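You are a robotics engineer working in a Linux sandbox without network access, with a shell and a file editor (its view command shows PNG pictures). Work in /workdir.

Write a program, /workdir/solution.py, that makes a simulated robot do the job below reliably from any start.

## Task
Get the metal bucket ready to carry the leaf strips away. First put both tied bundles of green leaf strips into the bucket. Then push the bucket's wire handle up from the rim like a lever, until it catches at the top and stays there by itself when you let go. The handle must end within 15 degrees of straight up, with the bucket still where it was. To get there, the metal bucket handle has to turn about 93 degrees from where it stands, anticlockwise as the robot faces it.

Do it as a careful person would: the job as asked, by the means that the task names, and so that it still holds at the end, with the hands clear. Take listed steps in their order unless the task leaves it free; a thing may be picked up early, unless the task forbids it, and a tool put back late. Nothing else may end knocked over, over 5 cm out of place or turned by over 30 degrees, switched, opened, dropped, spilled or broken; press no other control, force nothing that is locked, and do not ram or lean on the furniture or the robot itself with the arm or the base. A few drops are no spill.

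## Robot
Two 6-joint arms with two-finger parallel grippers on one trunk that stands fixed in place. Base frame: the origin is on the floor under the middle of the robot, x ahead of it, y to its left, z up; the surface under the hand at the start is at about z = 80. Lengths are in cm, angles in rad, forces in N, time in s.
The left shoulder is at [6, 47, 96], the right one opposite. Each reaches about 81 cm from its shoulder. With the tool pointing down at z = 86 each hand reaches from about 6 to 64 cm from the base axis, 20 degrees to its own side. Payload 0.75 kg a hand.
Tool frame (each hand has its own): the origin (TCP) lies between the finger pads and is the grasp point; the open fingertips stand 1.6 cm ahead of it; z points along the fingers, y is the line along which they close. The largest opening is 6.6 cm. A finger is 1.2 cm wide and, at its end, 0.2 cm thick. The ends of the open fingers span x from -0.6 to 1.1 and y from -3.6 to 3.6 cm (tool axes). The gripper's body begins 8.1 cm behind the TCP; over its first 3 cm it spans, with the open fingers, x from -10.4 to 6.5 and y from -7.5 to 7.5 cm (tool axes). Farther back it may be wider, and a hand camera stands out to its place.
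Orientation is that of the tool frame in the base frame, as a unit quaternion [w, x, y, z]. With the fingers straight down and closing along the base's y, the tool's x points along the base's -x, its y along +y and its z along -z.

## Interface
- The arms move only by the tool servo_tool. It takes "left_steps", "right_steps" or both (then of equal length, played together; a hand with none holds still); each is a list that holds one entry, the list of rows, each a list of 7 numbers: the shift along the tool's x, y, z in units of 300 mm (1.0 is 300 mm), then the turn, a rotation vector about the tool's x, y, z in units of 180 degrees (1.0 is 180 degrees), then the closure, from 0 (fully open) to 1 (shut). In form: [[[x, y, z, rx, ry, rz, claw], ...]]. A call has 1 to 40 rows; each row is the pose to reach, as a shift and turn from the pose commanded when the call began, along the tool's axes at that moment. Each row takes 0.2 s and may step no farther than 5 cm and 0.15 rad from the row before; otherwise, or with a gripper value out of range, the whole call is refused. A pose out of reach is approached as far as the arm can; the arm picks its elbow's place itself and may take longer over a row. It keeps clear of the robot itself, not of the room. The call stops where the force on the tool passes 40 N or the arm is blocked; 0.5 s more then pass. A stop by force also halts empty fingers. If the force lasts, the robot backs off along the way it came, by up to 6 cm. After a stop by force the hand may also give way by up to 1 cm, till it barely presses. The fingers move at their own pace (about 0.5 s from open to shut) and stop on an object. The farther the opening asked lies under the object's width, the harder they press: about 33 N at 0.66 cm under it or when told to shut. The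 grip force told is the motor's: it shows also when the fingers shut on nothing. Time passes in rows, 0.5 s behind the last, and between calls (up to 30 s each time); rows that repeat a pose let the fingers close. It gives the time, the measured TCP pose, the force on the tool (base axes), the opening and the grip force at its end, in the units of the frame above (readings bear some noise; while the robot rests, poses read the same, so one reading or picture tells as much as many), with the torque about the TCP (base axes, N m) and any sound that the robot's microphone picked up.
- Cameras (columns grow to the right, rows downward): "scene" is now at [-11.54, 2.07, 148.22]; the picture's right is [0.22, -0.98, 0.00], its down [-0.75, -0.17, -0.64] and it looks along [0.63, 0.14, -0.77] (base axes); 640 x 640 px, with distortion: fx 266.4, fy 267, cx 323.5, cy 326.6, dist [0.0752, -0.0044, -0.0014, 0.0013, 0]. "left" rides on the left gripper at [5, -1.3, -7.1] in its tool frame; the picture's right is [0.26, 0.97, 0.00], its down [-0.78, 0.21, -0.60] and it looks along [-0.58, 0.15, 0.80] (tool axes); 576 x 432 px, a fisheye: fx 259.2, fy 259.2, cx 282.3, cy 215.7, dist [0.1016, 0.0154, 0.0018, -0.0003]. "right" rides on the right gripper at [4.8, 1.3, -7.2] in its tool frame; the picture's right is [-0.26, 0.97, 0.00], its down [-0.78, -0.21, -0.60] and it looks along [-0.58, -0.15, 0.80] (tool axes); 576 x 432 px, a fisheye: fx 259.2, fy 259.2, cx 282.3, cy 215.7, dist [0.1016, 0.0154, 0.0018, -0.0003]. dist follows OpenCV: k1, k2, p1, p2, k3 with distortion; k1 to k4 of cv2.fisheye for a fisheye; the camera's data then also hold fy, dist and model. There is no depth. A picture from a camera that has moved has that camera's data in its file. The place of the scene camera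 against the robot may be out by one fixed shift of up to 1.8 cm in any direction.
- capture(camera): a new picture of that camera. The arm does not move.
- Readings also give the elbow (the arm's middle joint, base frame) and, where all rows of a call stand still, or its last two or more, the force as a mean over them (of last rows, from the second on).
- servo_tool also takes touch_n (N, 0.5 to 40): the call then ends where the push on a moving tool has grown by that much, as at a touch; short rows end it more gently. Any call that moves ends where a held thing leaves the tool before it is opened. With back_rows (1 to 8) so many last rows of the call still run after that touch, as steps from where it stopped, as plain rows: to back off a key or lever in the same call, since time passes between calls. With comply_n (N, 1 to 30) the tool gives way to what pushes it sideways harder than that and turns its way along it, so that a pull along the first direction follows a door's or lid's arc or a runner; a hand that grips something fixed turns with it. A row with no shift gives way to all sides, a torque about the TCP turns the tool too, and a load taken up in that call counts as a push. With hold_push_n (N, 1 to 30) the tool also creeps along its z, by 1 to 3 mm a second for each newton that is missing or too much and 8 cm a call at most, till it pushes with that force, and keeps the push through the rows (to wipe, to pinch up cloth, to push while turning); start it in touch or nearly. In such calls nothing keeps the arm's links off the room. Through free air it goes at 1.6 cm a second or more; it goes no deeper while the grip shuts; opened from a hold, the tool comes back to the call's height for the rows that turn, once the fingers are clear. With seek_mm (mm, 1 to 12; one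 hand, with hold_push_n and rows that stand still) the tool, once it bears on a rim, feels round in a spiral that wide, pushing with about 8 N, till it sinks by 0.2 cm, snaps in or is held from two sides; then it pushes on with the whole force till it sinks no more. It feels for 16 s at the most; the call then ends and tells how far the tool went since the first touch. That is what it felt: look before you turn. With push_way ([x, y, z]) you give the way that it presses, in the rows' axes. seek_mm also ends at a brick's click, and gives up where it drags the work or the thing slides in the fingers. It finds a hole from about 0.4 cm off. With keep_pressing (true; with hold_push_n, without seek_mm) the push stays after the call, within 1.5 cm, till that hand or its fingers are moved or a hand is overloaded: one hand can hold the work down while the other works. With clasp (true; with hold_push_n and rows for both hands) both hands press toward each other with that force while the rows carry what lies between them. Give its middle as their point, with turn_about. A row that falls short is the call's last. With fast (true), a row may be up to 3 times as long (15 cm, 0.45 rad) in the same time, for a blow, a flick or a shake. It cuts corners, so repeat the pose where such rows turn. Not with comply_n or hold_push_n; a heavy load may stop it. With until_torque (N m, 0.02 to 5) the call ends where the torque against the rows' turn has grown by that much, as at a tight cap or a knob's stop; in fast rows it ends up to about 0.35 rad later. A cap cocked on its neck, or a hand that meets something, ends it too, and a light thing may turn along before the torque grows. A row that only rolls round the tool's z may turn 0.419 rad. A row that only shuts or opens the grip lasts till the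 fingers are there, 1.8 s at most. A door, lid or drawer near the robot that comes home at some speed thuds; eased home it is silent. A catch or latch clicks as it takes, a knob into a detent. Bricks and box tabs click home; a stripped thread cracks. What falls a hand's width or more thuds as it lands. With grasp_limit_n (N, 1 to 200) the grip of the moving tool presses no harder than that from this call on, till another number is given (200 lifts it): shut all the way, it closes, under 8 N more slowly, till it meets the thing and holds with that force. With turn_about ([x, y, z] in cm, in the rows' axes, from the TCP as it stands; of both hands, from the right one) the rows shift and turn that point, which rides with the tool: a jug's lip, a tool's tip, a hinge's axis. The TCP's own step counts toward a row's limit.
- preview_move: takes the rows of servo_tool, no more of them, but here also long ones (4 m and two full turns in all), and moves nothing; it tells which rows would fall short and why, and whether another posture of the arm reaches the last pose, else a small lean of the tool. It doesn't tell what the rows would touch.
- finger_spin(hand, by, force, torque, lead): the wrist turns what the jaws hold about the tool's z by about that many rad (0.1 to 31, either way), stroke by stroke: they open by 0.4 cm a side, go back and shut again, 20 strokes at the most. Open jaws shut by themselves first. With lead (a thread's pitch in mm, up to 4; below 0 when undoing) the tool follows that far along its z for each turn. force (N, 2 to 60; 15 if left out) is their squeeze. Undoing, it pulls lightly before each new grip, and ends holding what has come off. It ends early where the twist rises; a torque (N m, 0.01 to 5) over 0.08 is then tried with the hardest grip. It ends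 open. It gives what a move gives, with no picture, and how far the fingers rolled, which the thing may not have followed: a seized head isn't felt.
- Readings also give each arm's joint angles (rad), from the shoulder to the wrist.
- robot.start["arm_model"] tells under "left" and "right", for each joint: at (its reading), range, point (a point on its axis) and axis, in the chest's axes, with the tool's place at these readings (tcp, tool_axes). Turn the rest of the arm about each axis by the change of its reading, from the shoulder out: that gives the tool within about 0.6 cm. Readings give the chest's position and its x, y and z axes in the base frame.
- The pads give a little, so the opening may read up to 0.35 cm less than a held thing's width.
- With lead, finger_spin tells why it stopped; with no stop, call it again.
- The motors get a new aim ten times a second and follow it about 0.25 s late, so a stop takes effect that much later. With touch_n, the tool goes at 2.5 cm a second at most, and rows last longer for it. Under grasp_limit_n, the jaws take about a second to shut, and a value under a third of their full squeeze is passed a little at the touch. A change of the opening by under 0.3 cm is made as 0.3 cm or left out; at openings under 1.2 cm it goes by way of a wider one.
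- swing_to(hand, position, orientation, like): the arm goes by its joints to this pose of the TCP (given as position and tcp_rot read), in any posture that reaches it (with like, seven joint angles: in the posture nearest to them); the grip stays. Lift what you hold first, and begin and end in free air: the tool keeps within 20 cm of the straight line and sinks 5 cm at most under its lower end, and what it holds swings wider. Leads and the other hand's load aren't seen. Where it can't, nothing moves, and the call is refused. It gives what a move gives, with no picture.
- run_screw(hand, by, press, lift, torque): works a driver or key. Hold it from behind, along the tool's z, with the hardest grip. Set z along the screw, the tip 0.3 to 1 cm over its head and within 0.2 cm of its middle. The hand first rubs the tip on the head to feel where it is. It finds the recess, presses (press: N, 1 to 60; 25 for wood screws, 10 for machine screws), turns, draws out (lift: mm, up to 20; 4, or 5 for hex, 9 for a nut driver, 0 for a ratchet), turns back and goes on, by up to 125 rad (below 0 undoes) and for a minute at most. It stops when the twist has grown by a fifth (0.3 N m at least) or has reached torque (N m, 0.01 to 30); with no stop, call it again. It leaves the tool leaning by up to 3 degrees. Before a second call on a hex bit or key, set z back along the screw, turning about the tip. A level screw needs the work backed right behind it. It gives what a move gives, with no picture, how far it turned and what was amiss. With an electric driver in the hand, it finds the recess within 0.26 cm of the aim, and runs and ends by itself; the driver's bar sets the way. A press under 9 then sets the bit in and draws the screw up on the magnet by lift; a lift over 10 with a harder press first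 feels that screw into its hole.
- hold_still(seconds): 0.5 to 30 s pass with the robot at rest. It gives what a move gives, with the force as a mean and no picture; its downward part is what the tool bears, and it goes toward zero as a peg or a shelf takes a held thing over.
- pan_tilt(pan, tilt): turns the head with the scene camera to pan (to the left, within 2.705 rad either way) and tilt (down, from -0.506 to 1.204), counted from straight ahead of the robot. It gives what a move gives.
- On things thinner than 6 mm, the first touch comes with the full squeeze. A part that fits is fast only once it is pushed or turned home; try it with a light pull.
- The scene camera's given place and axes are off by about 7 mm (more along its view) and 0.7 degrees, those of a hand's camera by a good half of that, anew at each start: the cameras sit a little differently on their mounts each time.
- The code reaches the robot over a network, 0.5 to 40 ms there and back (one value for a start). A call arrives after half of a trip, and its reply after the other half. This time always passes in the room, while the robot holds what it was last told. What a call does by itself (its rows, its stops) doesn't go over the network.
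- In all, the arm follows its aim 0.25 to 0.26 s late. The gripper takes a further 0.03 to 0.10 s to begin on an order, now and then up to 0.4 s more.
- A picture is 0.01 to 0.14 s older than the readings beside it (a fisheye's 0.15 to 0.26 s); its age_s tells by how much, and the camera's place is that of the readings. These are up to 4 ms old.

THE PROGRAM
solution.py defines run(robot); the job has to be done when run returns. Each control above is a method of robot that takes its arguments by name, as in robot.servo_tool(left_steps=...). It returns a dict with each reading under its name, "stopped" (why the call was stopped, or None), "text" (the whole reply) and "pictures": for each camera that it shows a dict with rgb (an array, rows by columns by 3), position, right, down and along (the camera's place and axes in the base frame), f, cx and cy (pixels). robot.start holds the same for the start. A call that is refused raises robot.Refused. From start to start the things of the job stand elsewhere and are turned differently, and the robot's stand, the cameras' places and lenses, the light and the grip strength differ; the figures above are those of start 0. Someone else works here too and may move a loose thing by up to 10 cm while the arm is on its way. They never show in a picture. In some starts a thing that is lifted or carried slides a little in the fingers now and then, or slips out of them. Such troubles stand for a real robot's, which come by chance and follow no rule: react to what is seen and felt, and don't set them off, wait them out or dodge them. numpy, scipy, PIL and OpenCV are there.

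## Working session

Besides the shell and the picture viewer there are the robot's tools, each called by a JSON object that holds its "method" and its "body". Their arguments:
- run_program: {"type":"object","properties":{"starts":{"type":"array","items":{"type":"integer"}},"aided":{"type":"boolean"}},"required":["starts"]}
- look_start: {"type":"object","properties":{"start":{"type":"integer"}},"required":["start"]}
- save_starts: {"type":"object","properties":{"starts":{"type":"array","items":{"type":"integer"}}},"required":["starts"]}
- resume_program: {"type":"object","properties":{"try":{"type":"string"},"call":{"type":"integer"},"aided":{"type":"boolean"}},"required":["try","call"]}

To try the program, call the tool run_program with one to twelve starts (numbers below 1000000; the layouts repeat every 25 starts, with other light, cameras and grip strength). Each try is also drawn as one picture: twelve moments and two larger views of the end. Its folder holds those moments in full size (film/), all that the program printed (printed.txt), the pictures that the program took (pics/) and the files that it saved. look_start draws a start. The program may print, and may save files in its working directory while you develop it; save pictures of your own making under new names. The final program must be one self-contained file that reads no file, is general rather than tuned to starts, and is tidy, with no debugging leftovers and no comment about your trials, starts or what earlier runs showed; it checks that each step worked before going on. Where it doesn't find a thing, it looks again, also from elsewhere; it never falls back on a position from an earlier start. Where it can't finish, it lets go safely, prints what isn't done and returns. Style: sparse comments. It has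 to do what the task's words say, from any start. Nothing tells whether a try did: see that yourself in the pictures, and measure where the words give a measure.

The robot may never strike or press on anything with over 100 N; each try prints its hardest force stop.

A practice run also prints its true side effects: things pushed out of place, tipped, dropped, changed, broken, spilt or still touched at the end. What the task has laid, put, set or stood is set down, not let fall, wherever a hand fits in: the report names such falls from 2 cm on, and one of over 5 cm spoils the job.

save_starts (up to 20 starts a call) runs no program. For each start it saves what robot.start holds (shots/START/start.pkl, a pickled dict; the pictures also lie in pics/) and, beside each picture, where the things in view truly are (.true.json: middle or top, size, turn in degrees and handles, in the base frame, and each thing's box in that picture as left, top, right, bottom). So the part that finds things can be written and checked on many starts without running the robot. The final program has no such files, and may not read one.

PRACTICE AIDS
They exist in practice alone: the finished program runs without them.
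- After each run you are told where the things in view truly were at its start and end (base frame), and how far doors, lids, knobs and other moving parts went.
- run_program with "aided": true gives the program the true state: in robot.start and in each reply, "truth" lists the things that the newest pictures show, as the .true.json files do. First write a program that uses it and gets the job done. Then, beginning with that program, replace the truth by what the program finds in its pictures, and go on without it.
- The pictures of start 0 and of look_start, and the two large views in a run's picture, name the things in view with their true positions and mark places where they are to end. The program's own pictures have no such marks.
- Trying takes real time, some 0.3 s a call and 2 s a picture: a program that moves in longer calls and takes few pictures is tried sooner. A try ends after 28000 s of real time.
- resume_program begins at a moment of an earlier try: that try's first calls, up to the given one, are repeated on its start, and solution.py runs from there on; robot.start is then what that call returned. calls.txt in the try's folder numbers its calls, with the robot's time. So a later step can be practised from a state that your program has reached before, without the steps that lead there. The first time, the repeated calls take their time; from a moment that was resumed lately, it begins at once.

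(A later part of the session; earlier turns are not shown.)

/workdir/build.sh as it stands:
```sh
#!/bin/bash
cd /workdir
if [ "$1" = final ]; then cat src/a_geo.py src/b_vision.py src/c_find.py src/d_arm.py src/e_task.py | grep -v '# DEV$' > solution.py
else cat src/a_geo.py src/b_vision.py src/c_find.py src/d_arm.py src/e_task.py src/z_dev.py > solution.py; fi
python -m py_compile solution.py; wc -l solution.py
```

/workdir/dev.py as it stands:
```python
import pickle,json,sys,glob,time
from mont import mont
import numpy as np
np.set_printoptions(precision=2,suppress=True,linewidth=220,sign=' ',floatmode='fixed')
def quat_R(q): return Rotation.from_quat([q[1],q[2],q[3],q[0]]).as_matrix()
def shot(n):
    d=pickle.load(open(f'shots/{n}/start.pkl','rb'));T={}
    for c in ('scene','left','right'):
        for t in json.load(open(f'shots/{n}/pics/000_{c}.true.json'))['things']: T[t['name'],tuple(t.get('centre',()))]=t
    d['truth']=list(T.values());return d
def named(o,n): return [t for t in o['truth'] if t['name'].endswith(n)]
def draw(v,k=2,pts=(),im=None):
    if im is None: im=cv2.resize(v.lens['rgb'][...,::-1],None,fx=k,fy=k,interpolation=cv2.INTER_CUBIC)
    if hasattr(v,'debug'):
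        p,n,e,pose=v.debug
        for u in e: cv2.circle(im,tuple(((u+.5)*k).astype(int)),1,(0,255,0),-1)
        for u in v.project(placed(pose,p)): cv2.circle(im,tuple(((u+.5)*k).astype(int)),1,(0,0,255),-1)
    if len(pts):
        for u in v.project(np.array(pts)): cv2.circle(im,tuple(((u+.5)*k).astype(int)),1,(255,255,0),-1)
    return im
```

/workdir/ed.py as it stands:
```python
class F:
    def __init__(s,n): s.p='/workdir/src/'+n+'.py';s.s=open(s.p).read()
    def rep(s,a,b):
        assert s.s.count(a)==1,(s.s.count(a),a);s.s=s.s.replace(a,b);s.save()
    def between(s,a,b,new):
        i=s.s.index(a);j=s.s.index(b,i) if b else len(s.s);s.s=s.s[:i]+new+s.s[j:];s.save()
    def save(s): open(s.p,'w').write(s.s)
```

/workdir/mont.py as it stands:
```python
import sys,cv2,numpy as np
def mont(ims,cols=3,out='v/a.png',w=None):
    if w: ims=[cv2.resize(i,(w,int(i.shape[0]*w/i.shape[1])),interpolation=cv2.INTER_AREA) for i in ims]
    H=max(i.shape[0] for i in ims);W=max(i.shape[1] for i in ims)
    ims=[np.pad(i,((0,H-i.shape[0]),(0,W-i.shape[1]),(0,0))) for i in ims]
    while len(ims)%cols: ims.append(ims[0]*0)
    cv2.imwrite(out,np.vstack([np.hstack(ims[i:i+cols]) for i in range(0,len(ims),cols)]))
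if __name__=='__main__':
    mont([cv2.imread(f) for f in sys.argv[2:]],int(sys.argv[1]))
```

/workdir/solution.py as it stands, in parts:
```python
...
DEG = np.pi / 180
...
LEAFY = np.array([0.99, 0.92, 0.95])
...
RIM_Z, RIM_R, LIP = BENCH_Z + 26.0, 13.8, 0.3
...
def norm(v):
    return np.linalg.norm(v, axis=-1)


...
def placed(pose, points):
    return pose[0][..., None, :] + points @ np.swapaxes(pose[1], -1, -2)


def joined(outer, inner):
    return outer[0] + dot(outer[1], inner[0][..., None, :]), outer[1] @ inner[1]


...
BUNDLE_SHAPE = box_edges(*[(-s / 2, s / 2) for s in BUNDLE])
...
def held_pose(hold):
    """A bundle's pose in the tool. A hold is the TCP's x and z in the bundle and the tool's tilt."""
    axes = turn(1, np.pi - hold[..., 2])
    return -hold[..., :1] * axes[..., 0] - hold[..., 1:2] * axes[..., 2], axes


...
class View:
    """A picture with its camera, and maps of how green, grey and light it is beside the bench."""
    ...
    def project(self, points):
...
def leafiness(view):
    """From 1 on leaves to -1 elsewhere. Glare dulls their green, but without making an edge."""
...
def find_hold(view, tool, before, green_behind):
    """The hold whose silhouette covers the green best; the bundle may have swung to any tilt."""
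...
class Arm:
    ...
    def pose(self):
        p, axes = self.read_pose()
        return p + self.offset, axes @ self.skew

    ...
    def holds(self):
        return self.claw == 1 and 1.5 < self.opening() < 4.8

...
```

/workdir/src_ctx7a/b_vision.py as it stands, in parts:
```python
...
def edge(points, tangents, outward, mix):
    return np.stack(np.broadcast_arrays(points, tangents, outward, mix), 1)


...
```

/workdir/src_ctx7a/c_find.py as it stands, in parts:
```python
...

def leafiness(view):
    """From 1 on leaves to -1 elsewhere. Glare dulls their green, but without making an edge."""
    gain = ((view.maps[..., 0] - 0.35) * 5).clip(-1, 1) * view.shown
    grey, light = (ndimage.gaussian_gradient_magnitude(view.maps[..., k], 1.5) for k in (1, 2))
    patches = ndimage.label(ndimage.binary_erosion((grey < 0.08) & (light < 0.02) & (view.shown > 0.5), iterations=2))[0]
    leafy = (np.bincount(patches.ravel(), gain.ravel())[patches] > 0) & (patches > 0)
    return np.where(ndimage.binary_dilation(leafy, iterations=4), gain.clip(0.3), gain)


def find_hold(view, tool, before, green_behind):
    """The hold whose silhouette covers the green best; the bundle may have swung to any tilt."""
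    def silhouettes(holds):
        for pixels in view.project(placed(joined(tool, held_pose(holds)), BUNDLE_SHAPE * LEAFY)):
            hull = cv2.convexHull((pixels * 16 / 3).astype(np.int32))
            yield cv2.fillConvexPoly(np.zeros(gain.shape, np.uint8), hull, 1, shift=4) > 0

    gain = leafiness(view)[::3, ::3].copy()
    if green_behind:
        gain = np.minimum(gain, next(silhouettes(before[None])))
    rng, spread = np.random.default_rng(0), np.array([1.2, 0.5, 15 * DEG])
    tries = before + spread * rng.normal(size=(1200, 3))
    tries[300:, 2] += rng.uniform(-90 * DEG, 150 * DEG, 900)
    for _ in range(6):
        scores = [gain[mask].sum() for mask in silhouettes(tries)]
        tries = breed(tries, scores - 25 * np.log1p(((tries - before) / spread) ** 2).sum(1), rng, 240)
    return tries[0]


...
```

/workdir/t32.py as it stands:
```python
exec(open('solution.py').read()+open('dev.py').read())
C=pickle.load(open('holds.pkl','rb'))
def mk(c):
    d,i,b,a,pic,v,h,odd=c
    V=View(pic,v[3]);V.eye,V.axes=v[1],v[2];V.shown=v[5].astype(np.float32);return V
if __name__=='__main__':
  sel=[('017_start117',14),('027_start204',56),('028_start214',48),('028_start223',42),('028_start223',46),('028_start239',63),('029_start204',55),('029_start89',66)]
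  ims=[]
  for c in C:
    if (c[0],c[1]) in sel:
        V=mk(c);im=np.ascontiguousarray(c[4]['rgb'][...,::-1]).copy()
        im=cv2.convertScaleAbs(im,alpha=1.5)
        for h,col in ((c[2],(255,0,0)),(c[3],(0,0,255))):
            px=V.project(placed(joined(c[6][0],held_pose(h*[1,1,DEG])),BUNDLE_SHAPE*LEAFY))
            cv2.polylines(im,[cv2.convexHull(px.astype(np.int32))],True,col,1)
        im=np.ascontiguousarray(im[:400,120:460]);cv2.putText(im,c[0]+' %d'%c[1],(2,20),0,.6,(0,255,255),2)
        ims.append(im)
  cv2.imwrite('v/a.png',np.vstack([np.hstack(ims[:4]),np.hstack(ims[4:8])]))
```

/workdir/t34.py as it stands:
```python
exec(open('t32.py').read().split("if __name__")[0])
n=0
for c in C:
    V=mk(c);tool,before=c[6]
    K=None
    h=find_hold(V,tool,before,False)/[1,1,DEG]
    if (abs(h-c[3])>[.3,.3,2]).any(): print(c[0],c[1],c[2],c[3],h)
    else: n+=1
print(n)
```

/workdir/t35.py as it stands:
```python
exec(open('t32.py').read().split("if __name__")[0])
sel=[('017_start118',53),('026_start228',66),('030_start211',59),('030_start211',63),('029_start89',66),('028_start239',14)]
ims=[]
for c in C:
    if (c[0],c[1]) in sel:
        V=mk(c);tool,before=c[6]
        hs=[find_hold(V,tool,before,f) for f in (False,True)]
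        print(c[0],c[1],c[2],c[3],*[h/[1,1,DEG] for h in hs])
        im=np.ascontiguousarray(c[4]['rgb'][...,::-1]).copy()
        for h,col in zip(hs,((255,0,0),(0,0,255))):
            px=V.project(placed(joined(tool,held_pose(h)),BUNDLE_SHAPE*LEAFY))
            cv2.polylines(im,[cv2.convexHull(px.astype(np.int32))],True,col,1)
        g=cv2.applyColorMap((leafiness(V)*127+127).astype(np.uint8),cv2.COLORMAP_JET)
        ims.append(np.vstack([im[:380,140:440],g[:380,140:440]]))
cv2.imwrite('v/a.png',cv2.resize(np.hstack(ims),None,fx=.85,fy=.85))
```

View /workdir/runs/031_start89/film.png

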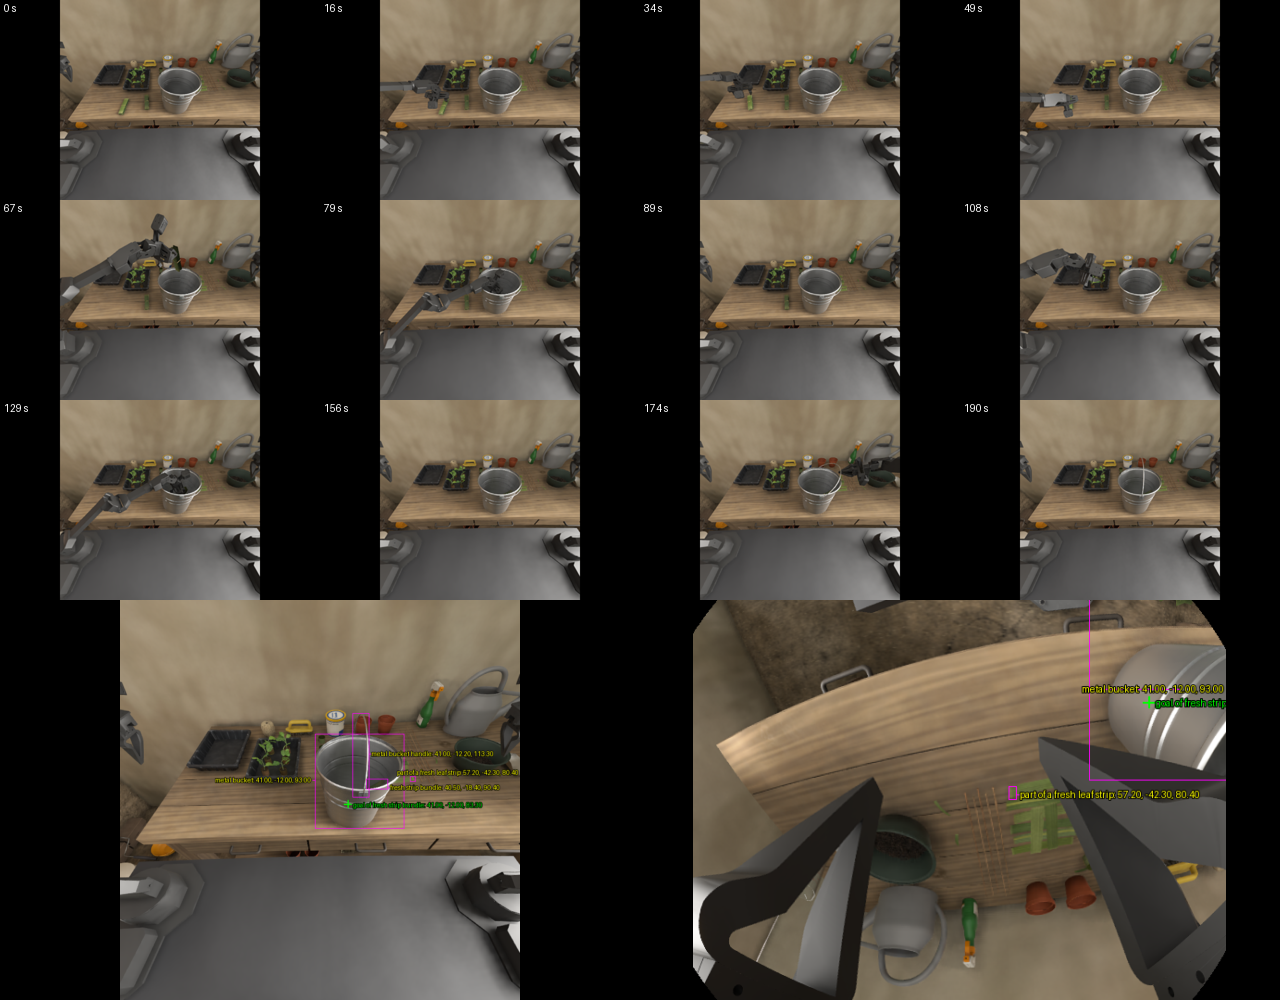

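```bash
cd /workdir && cat > t36.py <<'E'
exec(open('solution.py').read()+open('dev.py').read())
ims=[]
for a in sys.argv[1:]:
    r,i=a.split(':');L=pickle.load(open(glob.glob('runs/'+r+'*')[0]+'/log.pkl','rb'));o=L[int(i)]
    v=o['view'];pic=o['pictures']['left'];V=View(pic,v[3]);V.eye,V.axes=v[1],v[2];V.shown=v[5].astype(np.float32)
    tool,before=o['hold'][:2]
    hs=[before]+[find_hold(V,tool,before,f) for f in (False,True)]
    print(a,*[h/[1,1,DEG] for h in hs])
    im=np.ascontiguousarray(pic['rgb'][...,::-1]).copy()
    for h,col in zip(hs,((0,255,255),(255,0,0),(0,0,255))):
        px=V.project(placed(joined(tool,held_pose(h)),BUNDLE_SHAPE*LEAFY))
        cv2.polylines(im,[cv2.convexHull(px.astype(np.int32))],True,col,1)
    g=cv2.applyColorMap((leafiness(V)*127+127).astype(np.uint8),cv2.COLORMAP_JET)
    ims.append(np.hstack([im,g]))
cv2.imwrite('v/a.png',np.vstack(ims))
E
python t36.py 031_start222:18 031_start222:89
```

```text
031_start222:18 [  5.76   1.12  35.00] [  5.43   0.38 -10.81] [  5.77   1.06  35.26]
031_start222:89 [ 0.03  1.08  0.00] [-1.02  1.46 -3.74] [-0.66  1.38 -2.21]
```

View /workdir/v/a.png

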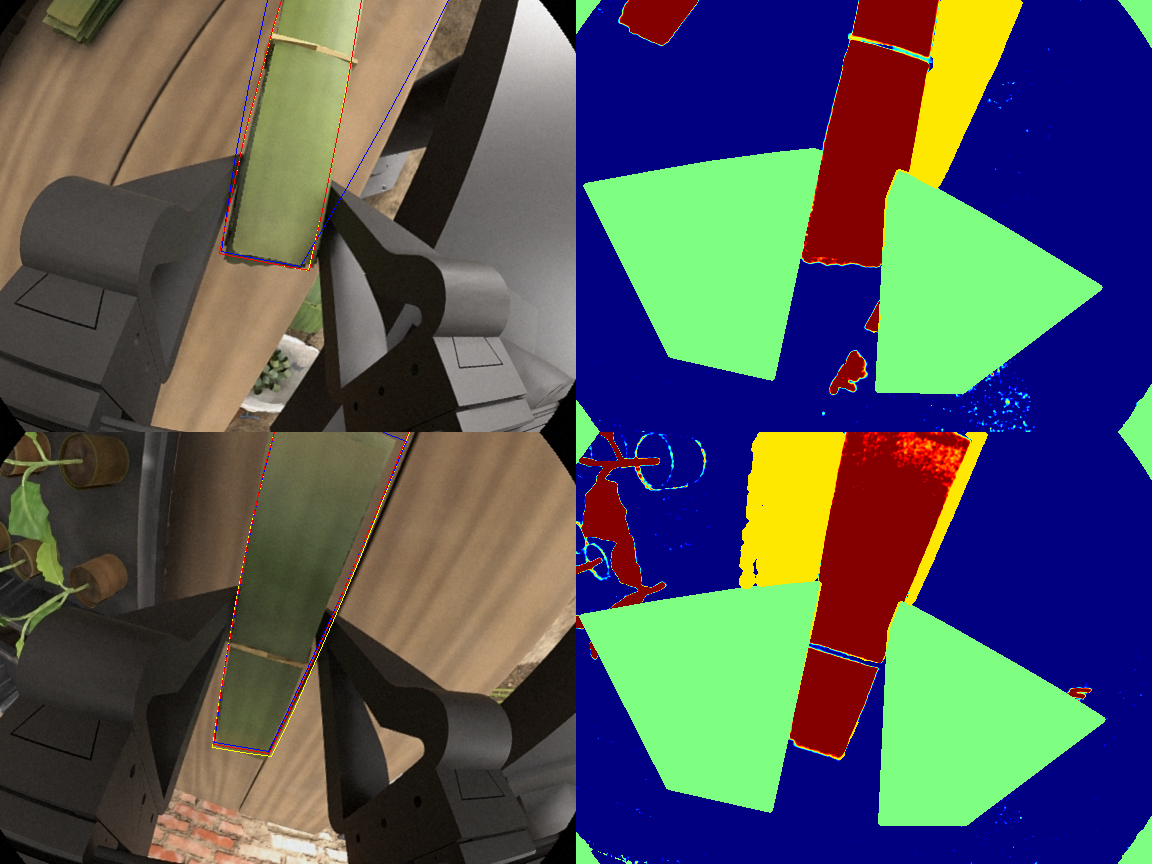

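```bash
cd /workdir && PYTHONPATH=. python - <<'E'
from ed import F
e=F('c_find')
e.between('def leafiness(view):','def find_hold(','''def leafiness(view, expected):
    """From 1 on leaves to -1 elsewhere. Glare dulls their green, but without making an edge."""
    gain = ((view.maps[..., 0] - 0.35) * 5).clip(-1, 1) * view.shown
    slopes = np.dstack([ndimage.gaussian_gradient_magnitude(view.maps[..., k], 1.5) for k in range(3)])
    patches = ndimage.label(ndimage.binary_erosion((slopes < [0.08, 0.08, 0.02]).all(-1), iterations=2))[0]
    leafy = (np.bincount(patches.ravel(), gain.ravel())[patches] > 0) & (patches > 0)
    gain, leafy = gain[::3, ::3], ndimage.binary_dilation(leafy[::3, ::3], iterations=2)
    return np.where(leafy & expected, gain.clip(0.3), gain)


''')
e.rep('''np.zeros(gain.shape, np.uint8)''','''np.zeros(view.shown[::3, ::3].shape, np.uint8)''')
e.rep('''    gain = leafiness(view)[::3, ::3].copy()
    if green_behind:
        gain = np.minimum(gain, next(silhouettes(before[None])))''','''    expected = next(silhouettes(before[None]))
    gain = leafiness(view, expected)
    if green_behind:
        gain = np.minimum(gain, expected)''')
E
sed -n '/^def leafiness/,/^def distances/p' src/c_find.py; ./build.sh
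sed -i 's/g=cv2.applyColorMap((leafiness(V)\*127+127).astype(np.uint8),cv2.COLORMAP_JET)/g=cv2.resize(cv2.applyColorMap((leafiness(V,True)*127+127).astype(np.uint8),cv2.COLORMAP_JET),(576,432))/' t36.py t35.py
python t36.py 031_start222:18 031_start222:89;  python t34.py
```

```text
def leafiness(view, expected):
    """From 1 on leaves to -1 elsewhere. Glare dulls their green, but without making an edge."""
    gain = ((view.maps[..., 0] - 0.35) * 5).clip(-1, 1) * view.shown
    slopes = np.dstack([ndimage.gaussian_gradient_magnitude(view.maps[..., k], 1.5) for k in range(3)])
    patches = ndimage.label(ndimage.binary_erosion((slopes < [0.08, 0.08, 0.02]).all(-1), iterations=2))[0]
    leafy = (np.bincount(patches.ravel(), gain.ravel())[patches] > 0) & (patches > 0)
    gain, leafy = gain[::3, ::3], ndimage.binary_dilation(leafy[::3, ::3], iterations=2)
    return np.where(leafy & expected, gain.clip(0.3), gain)


def find_hold(view, tool, before, green_behind):
    """The hold whose silhouette covers the green best; the bundle may have swung to any tilt."""
    def silhouettes(holds):
        for pixels in view.project(placed(joined(tool, held_pose(holds)), BUNDLE_SHAPE * LEAFY)):
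            hull = cv2.convexHull((pixels * 16 / 3).astype(np.int32))
            yield cv2.fillConvexPoly(np.zeros(view.shown[::3, ::3].shape, np.uint8), hull, 1, shift=4) > 0

    expected = next(silhouettes(before[None]))
    gain = leafiness(view, expected)
    if green_behind:
        gain = np.minimum(gain, expected)
    rng, spread = np.random.default_rng(0), np.array([1.2, 0.5, 15 * DEG])
    tries = before + spread * rng.normal(size=(1200, 3))
    tries[300:, 2] += rng.uniform(-90 * DEG, 150 * DEG, 900)
    for _ in range(6):
        scores = [gain[mask].sum() for mask in silhouettes(tries)]
        tries = breed(tries, scores - 25 * np.log1p(((tries - before) / spread) ** 2).sum(1), rng, 240)
    return tries[0]


def distances(taken, bridge=12):
1309 solution.py
031_start222:18 [  5.76   1.12  35.00] [  5.78   1.06  35.45] [  5.77   1.08  35.08]
031_start222:89 [ 0.03  1.08  0.00] [-0.88  2.11  0.56] [-0.88  2.11  0.56]
017_start117 14 [  5.99   1.52  31.89] [  3.56   1.57  18.63] [  3.30   1.63  16.20]
017_start118 53 [  5.94   1.42  38.58] [  5.93   1.39  38.77] [  5.87   1.48  36.28]
026_start228 66 [  6.10   0.96  32.67] [  6.11   0.95  32.32] [  6.04   1.12  27.70]
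027_start204 56 [  6.13   0.97  56.11] [  8.38   0.87  59.68] [  6.15   1.04  55.76]
028_start214 46 [  5.89   0.94  35.00] [  6.28   2.32  53.48] [  6.28   1.88  55.62]
028_start214 48 [  6.28   2.32  53.48] [  9.59   2.03  59.64] [  6.24   2.29  53.76]
028_start223 42 [  6.30   1.09  25.20] [  9.03   1.16  73.42] [  8.94   1.26  71.19]
028_start239 63 [  6.37   1.95  55.08] [  9.49   1.78  60.38] [  6.38   1.99  54.84]
029_start204 55 [  6.62   1.13  38.07] [  8.93   1.18  38.29] [  6.60   1.15  37.80]
029_start204 59 [  8.91   1.16  39.19] [  8.87   1.19  39.10] [  6.60   1.13  39.41]
029_start214 59 [  5.86   1.25  43.61] [  8.15   1.34  46.93] [  5.95   1.23  47.09]
029_start89 66 [  6.89   1.33  59.01] [ 10.02   1.18  62.93] [  8.02   1.23  60.99]
030_start211 59 [  5.94   0.63  37.07] [  5.97   0.59  37.87] [ 5.78  0.60  4.96]
030_start211 63 [  5.96   0.59  39.37] [  5.98   0.61  39.11] [ 8.13 -1.39 -5.21]
89
```

```bash
cd /workdir && PYTHONPATH=. python - <<'E'
from ed import F
e=F('c_find')
e.rep('''    gain = leafiness(view, expected)
    if green_behind:
        gain = np.minimum(gain, expected)''','''    gain = np.minimum(leafiness(view, expected), expected + (0 if green_behind else 0.25))''')
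E
./build.sh; python t34.py
```

```text
1307 solution.py
016_start4 20 [  6.38   1.60  43.93] [  6.08   1.27  16.48] [  6.34   1.83  42.92]
017_start117 14 [  5.99   1.52  31.89] [  3.56   1.57  18.63] [  5.87   1.60  30.40]
027_start204 56 [  6.13   0.97  56.11] [  8.38   0.87  59.68] [  6.17   0.99  56.47]
028_start214 46 [  5.89   0.94  35.00] [  6.28   2.32  53.48] [  6.35   1.99  55.31]
028_start214 48 [  6.28   2.32  53.48] [  9.59   2.03  59.64] [  6.30   2.31  53.85]
028_start223 42 [  6.30   1.09  25.20] [  9.03   1.16  73.42] [  8.94   1.26  71.19]
028_start223 44 [  9.03   1.16  73.42] [  8.92   1.49  65.24] [  9.01   1.32  68.87]
028_start239 63 [  6.37   1.95  55.08] [  9.49   1.78  60.38] [  6.38   1.99  54.83]
029_start204 55 [  6.62   1.13  38.07] [  8.93   1.18  38.29] [  6.60   1.15  37.80]
029_start204 59 [  8.91   1.16  39.19] [  8.87   1.19  39.10] [  6.61   1.17  39.22]
029_start214 59 [  5.86   1.25  43.61] [  8.15   1.34  46.93] [  5.95   1.23  47.09]
029_start89 66 [  6.89   1.33  59.01] [ 10.02   1.18  62.93] [  8.02   1.27  60.61]
91
```

```bash
cd /workdir && PYTHONPATH=. python - <<'E'
from ed import F
e=F('c_find')
e.rep('expected + (0 if green_behind else 0.25))','expected + 0.25)')
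e.rep('def find_hold(view, tool, before, green_behind):','def find_hold(view, tool, before):')
e.rep('''    gain = np.minimum(leafiness''','''    # Green beside the former silhouette counts less, as it may lie behind the bundle.
    gain = np.minimum(leafiness''')
e=F('e_task')
e.rep('''        tcp = arm.pose()[0]
        over_bucket = norm((tcp - self.room.centre)[:2]) < RIM_R
        if not arm.holds():
            self.slipped_in += over_bucket''','''        if not arm.holds():
            self.slipped_in += norm((arm.pose()[0] - self.room.centre)[:2]) < RIM_R''')
e.rep(', self.hold, self.laid and over_bucket and tcp[2] < RIM_Z + 8)',', self.hold)')
E
./build.sh; cat > t37.py <<'E'
exec(open('solution.py').read()+open('dev.py').read())
n=0
for d in sorted(sum([glob.glob('runs/'+a+'*') for a in sys.argv[1:]],[])):
    L=pickle.load(open(d+'/log.pkl','rb'))
    for i,o in enumerate(L):
        if 'hold' in o:
            v=o['view'];V=View(o['pictures']['left'],v[3]);V.eye,V.axes=v[1],v[2];V.shown=v[5].astype(np.float32)
            tool,b=o['hold'][:2];h=find_hold(V,tool,b);n+=1
            if (abs(h-b)>[.6,.6,5*DEG]).any(): print(d,i,b/[1,1,DEG],h/[1,1,DEG])
print(n)
E
(python t37.py 031 030 > /tmp/o1 &  python t37.py 029 028 > /tmp/o2; wait); cat /tmp/o1 /tmp/o2
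```

```text
1306 solution.py
runs/030_start139 12 [  0.39   0.81  15.00] [-0.69  1.45 12.71]
runs/030_start139 30 [  6.10   0.92  40.00] [  6.46   1.62  48.02]
runs/030_start139 62 [  5.93   0.90  35.00] [  6.16   1.26  45.44]
runs/030_start217 42 [  0.27   0.98  15.00] [-0.55  1.76 14.57]
runs/030_start217 60 [  5.96   0.91  30.00] [  6.10   0.97  35.79]
runs/031_start204 43 [  5.87   0.81  35.00] [  6.23   1.04  59.24]
runs/031_start204 47 [  6.06   1.74  52.74] [  7.40   1.57  59.59]
runs/031_start204 49 [  7.43   1.63  59.37] [  6.65   1.51  59.36]
runs/031_start212 32 [  6.09   0.80  40.00] [  6.57   0.81  59.94]
runs/031_start212 65 [  6.22   1.19  39.03] [  6.32   1.22  44.50]
runs/031_start214 12 [  0.23   0.77  15.00] [-0.91  1.39 12.10]
runs/031_start214 36 [  5.81   0.98  40.00] [  5.97   1.60  45.38]
runs/031_start214 69 [  5.92   1.07  40.00] [  6.28   1.27  48.75]
runs/031_start222 89 [ 0.03  1.08  0.00] [-0.88  2.11  0.56]
runs/031_start223 12 [  5.81   0.93  35.00] [  6.21   0.95  49.97]
runs/031_start223 43 [  3.48   1.25  15.00] [  3.98   1.42  25.91]
runs/031_start223 61 [  6.28   0.86  35.00] [  7.06   1.06  68.48]
runs/031_start89 14 [  0.08   0.78  15.00] [-1.21  1.24 11.45]
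runs/031_start89 36 [  5.94   1.29  37.21] [  5.98   1.56  44.82]
runs/031_start89 63 [  6.20   1.05  35.00] [  6.27   1.16  40.86]
177
runs/028_start212 21 [  6.33   1.41  25.00] [  6.47   1.45  31.09]
runs/028_start212 51 [  6.14   1.29  27.70] [  6.24   1.19  33.88]
runs/028_start214 18 [  5.96   1.10  40.00] [  6.01   2.46  41.82]
runs/028_start214 46 [  5.89   0.94  35.00] [  6.35   1.99  55.31]
runs/028_start214 50 [  9.59   2.03  59.64] [  6.49   2.19  54.68]
runs/028_start223 12 [  5.84   1.03  20.00] [  6.01   1.04  29.93]
runs/028_start223 40 [  6.20   1.00  20.00] [  6.39   0.90  26.10]
runs/028_start223 42 [  6.30   1.09  25.20] [  8.94   1.26  71.19]
runs/028_start223 67 [  6.09   0.89  21.01] [  6.17   0.88  27.17]
runs/028_start239 14 [  0.63   0.62  15.00] [-0.87  1.75  3.40]
runs/028_start239 61 [  5.93   1.21  35.00] [  6.40   1.74  55.26]
runs/028_start239 65 [  9.49   1.78  60.38] [  6.57   1.89  55.87]
runs/029_start139 12 [  0.33   0.78  15.00] [-0.55  1.30 13.58]
runs/029_start139 29 [  5.87   0.86  35.00] [  5.84   1.79  41.51]
runs/029_start139 57 [  5.92   0.83  35.00] [  6.00   1.08  44.47]
runs/029_start204 44 [  5.83   1.24  26.84] [  5.92   1.21  37.03]
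runs/029_start204 46 [  5.90   1.23  37.52] [  6.59   1.20  38.90]
runs/029_start204 59 [  8.91   1.16  39.19] [  6.61   1.17  39.22]
runs/029_start214 12 [-0.07  0.88 15.00] [-0.91  1.44 12.63]
runs/029_start214 29 [  5.83   0.97  35.00] [  5.86   1.57  41.98]
runs/029_start214 57 [  5.80   0.73  35.00] [  5.83   1.14  44.23]
runs/029_start214 61 [  8.15   1.34  46.93] [  5.99   1.29  47.22]
runs/029_start39 12 [  0.04   0.86  15.00] [-1.32  1.29 11.85]
runs/029_start39 63 [  6.00   0.80  35.00] [  6.11   0.94  42.76]
runs/029_start64 12 [  0.28   0.91  15.00] [-0.36  1.24 12.80]
runs/029_start64 59 [  5.69   0.76  35.00] [  5.76   0.98  41.29]
runs/029_start89 17 [-0.11  0.89 15.00] [-1.20  1.25 11.97]
runs/029_start89 64 [  6.23   0.99  35.00] [  6.78   1.20  59.26]
runs/029_start89 66 [  6.89   1.33  59.01] [  8.02   1.27  60.61]
runs/029_start89 68 [ 10.02   1.18  62.93] [  6.90   1.24  58.93]
182
```

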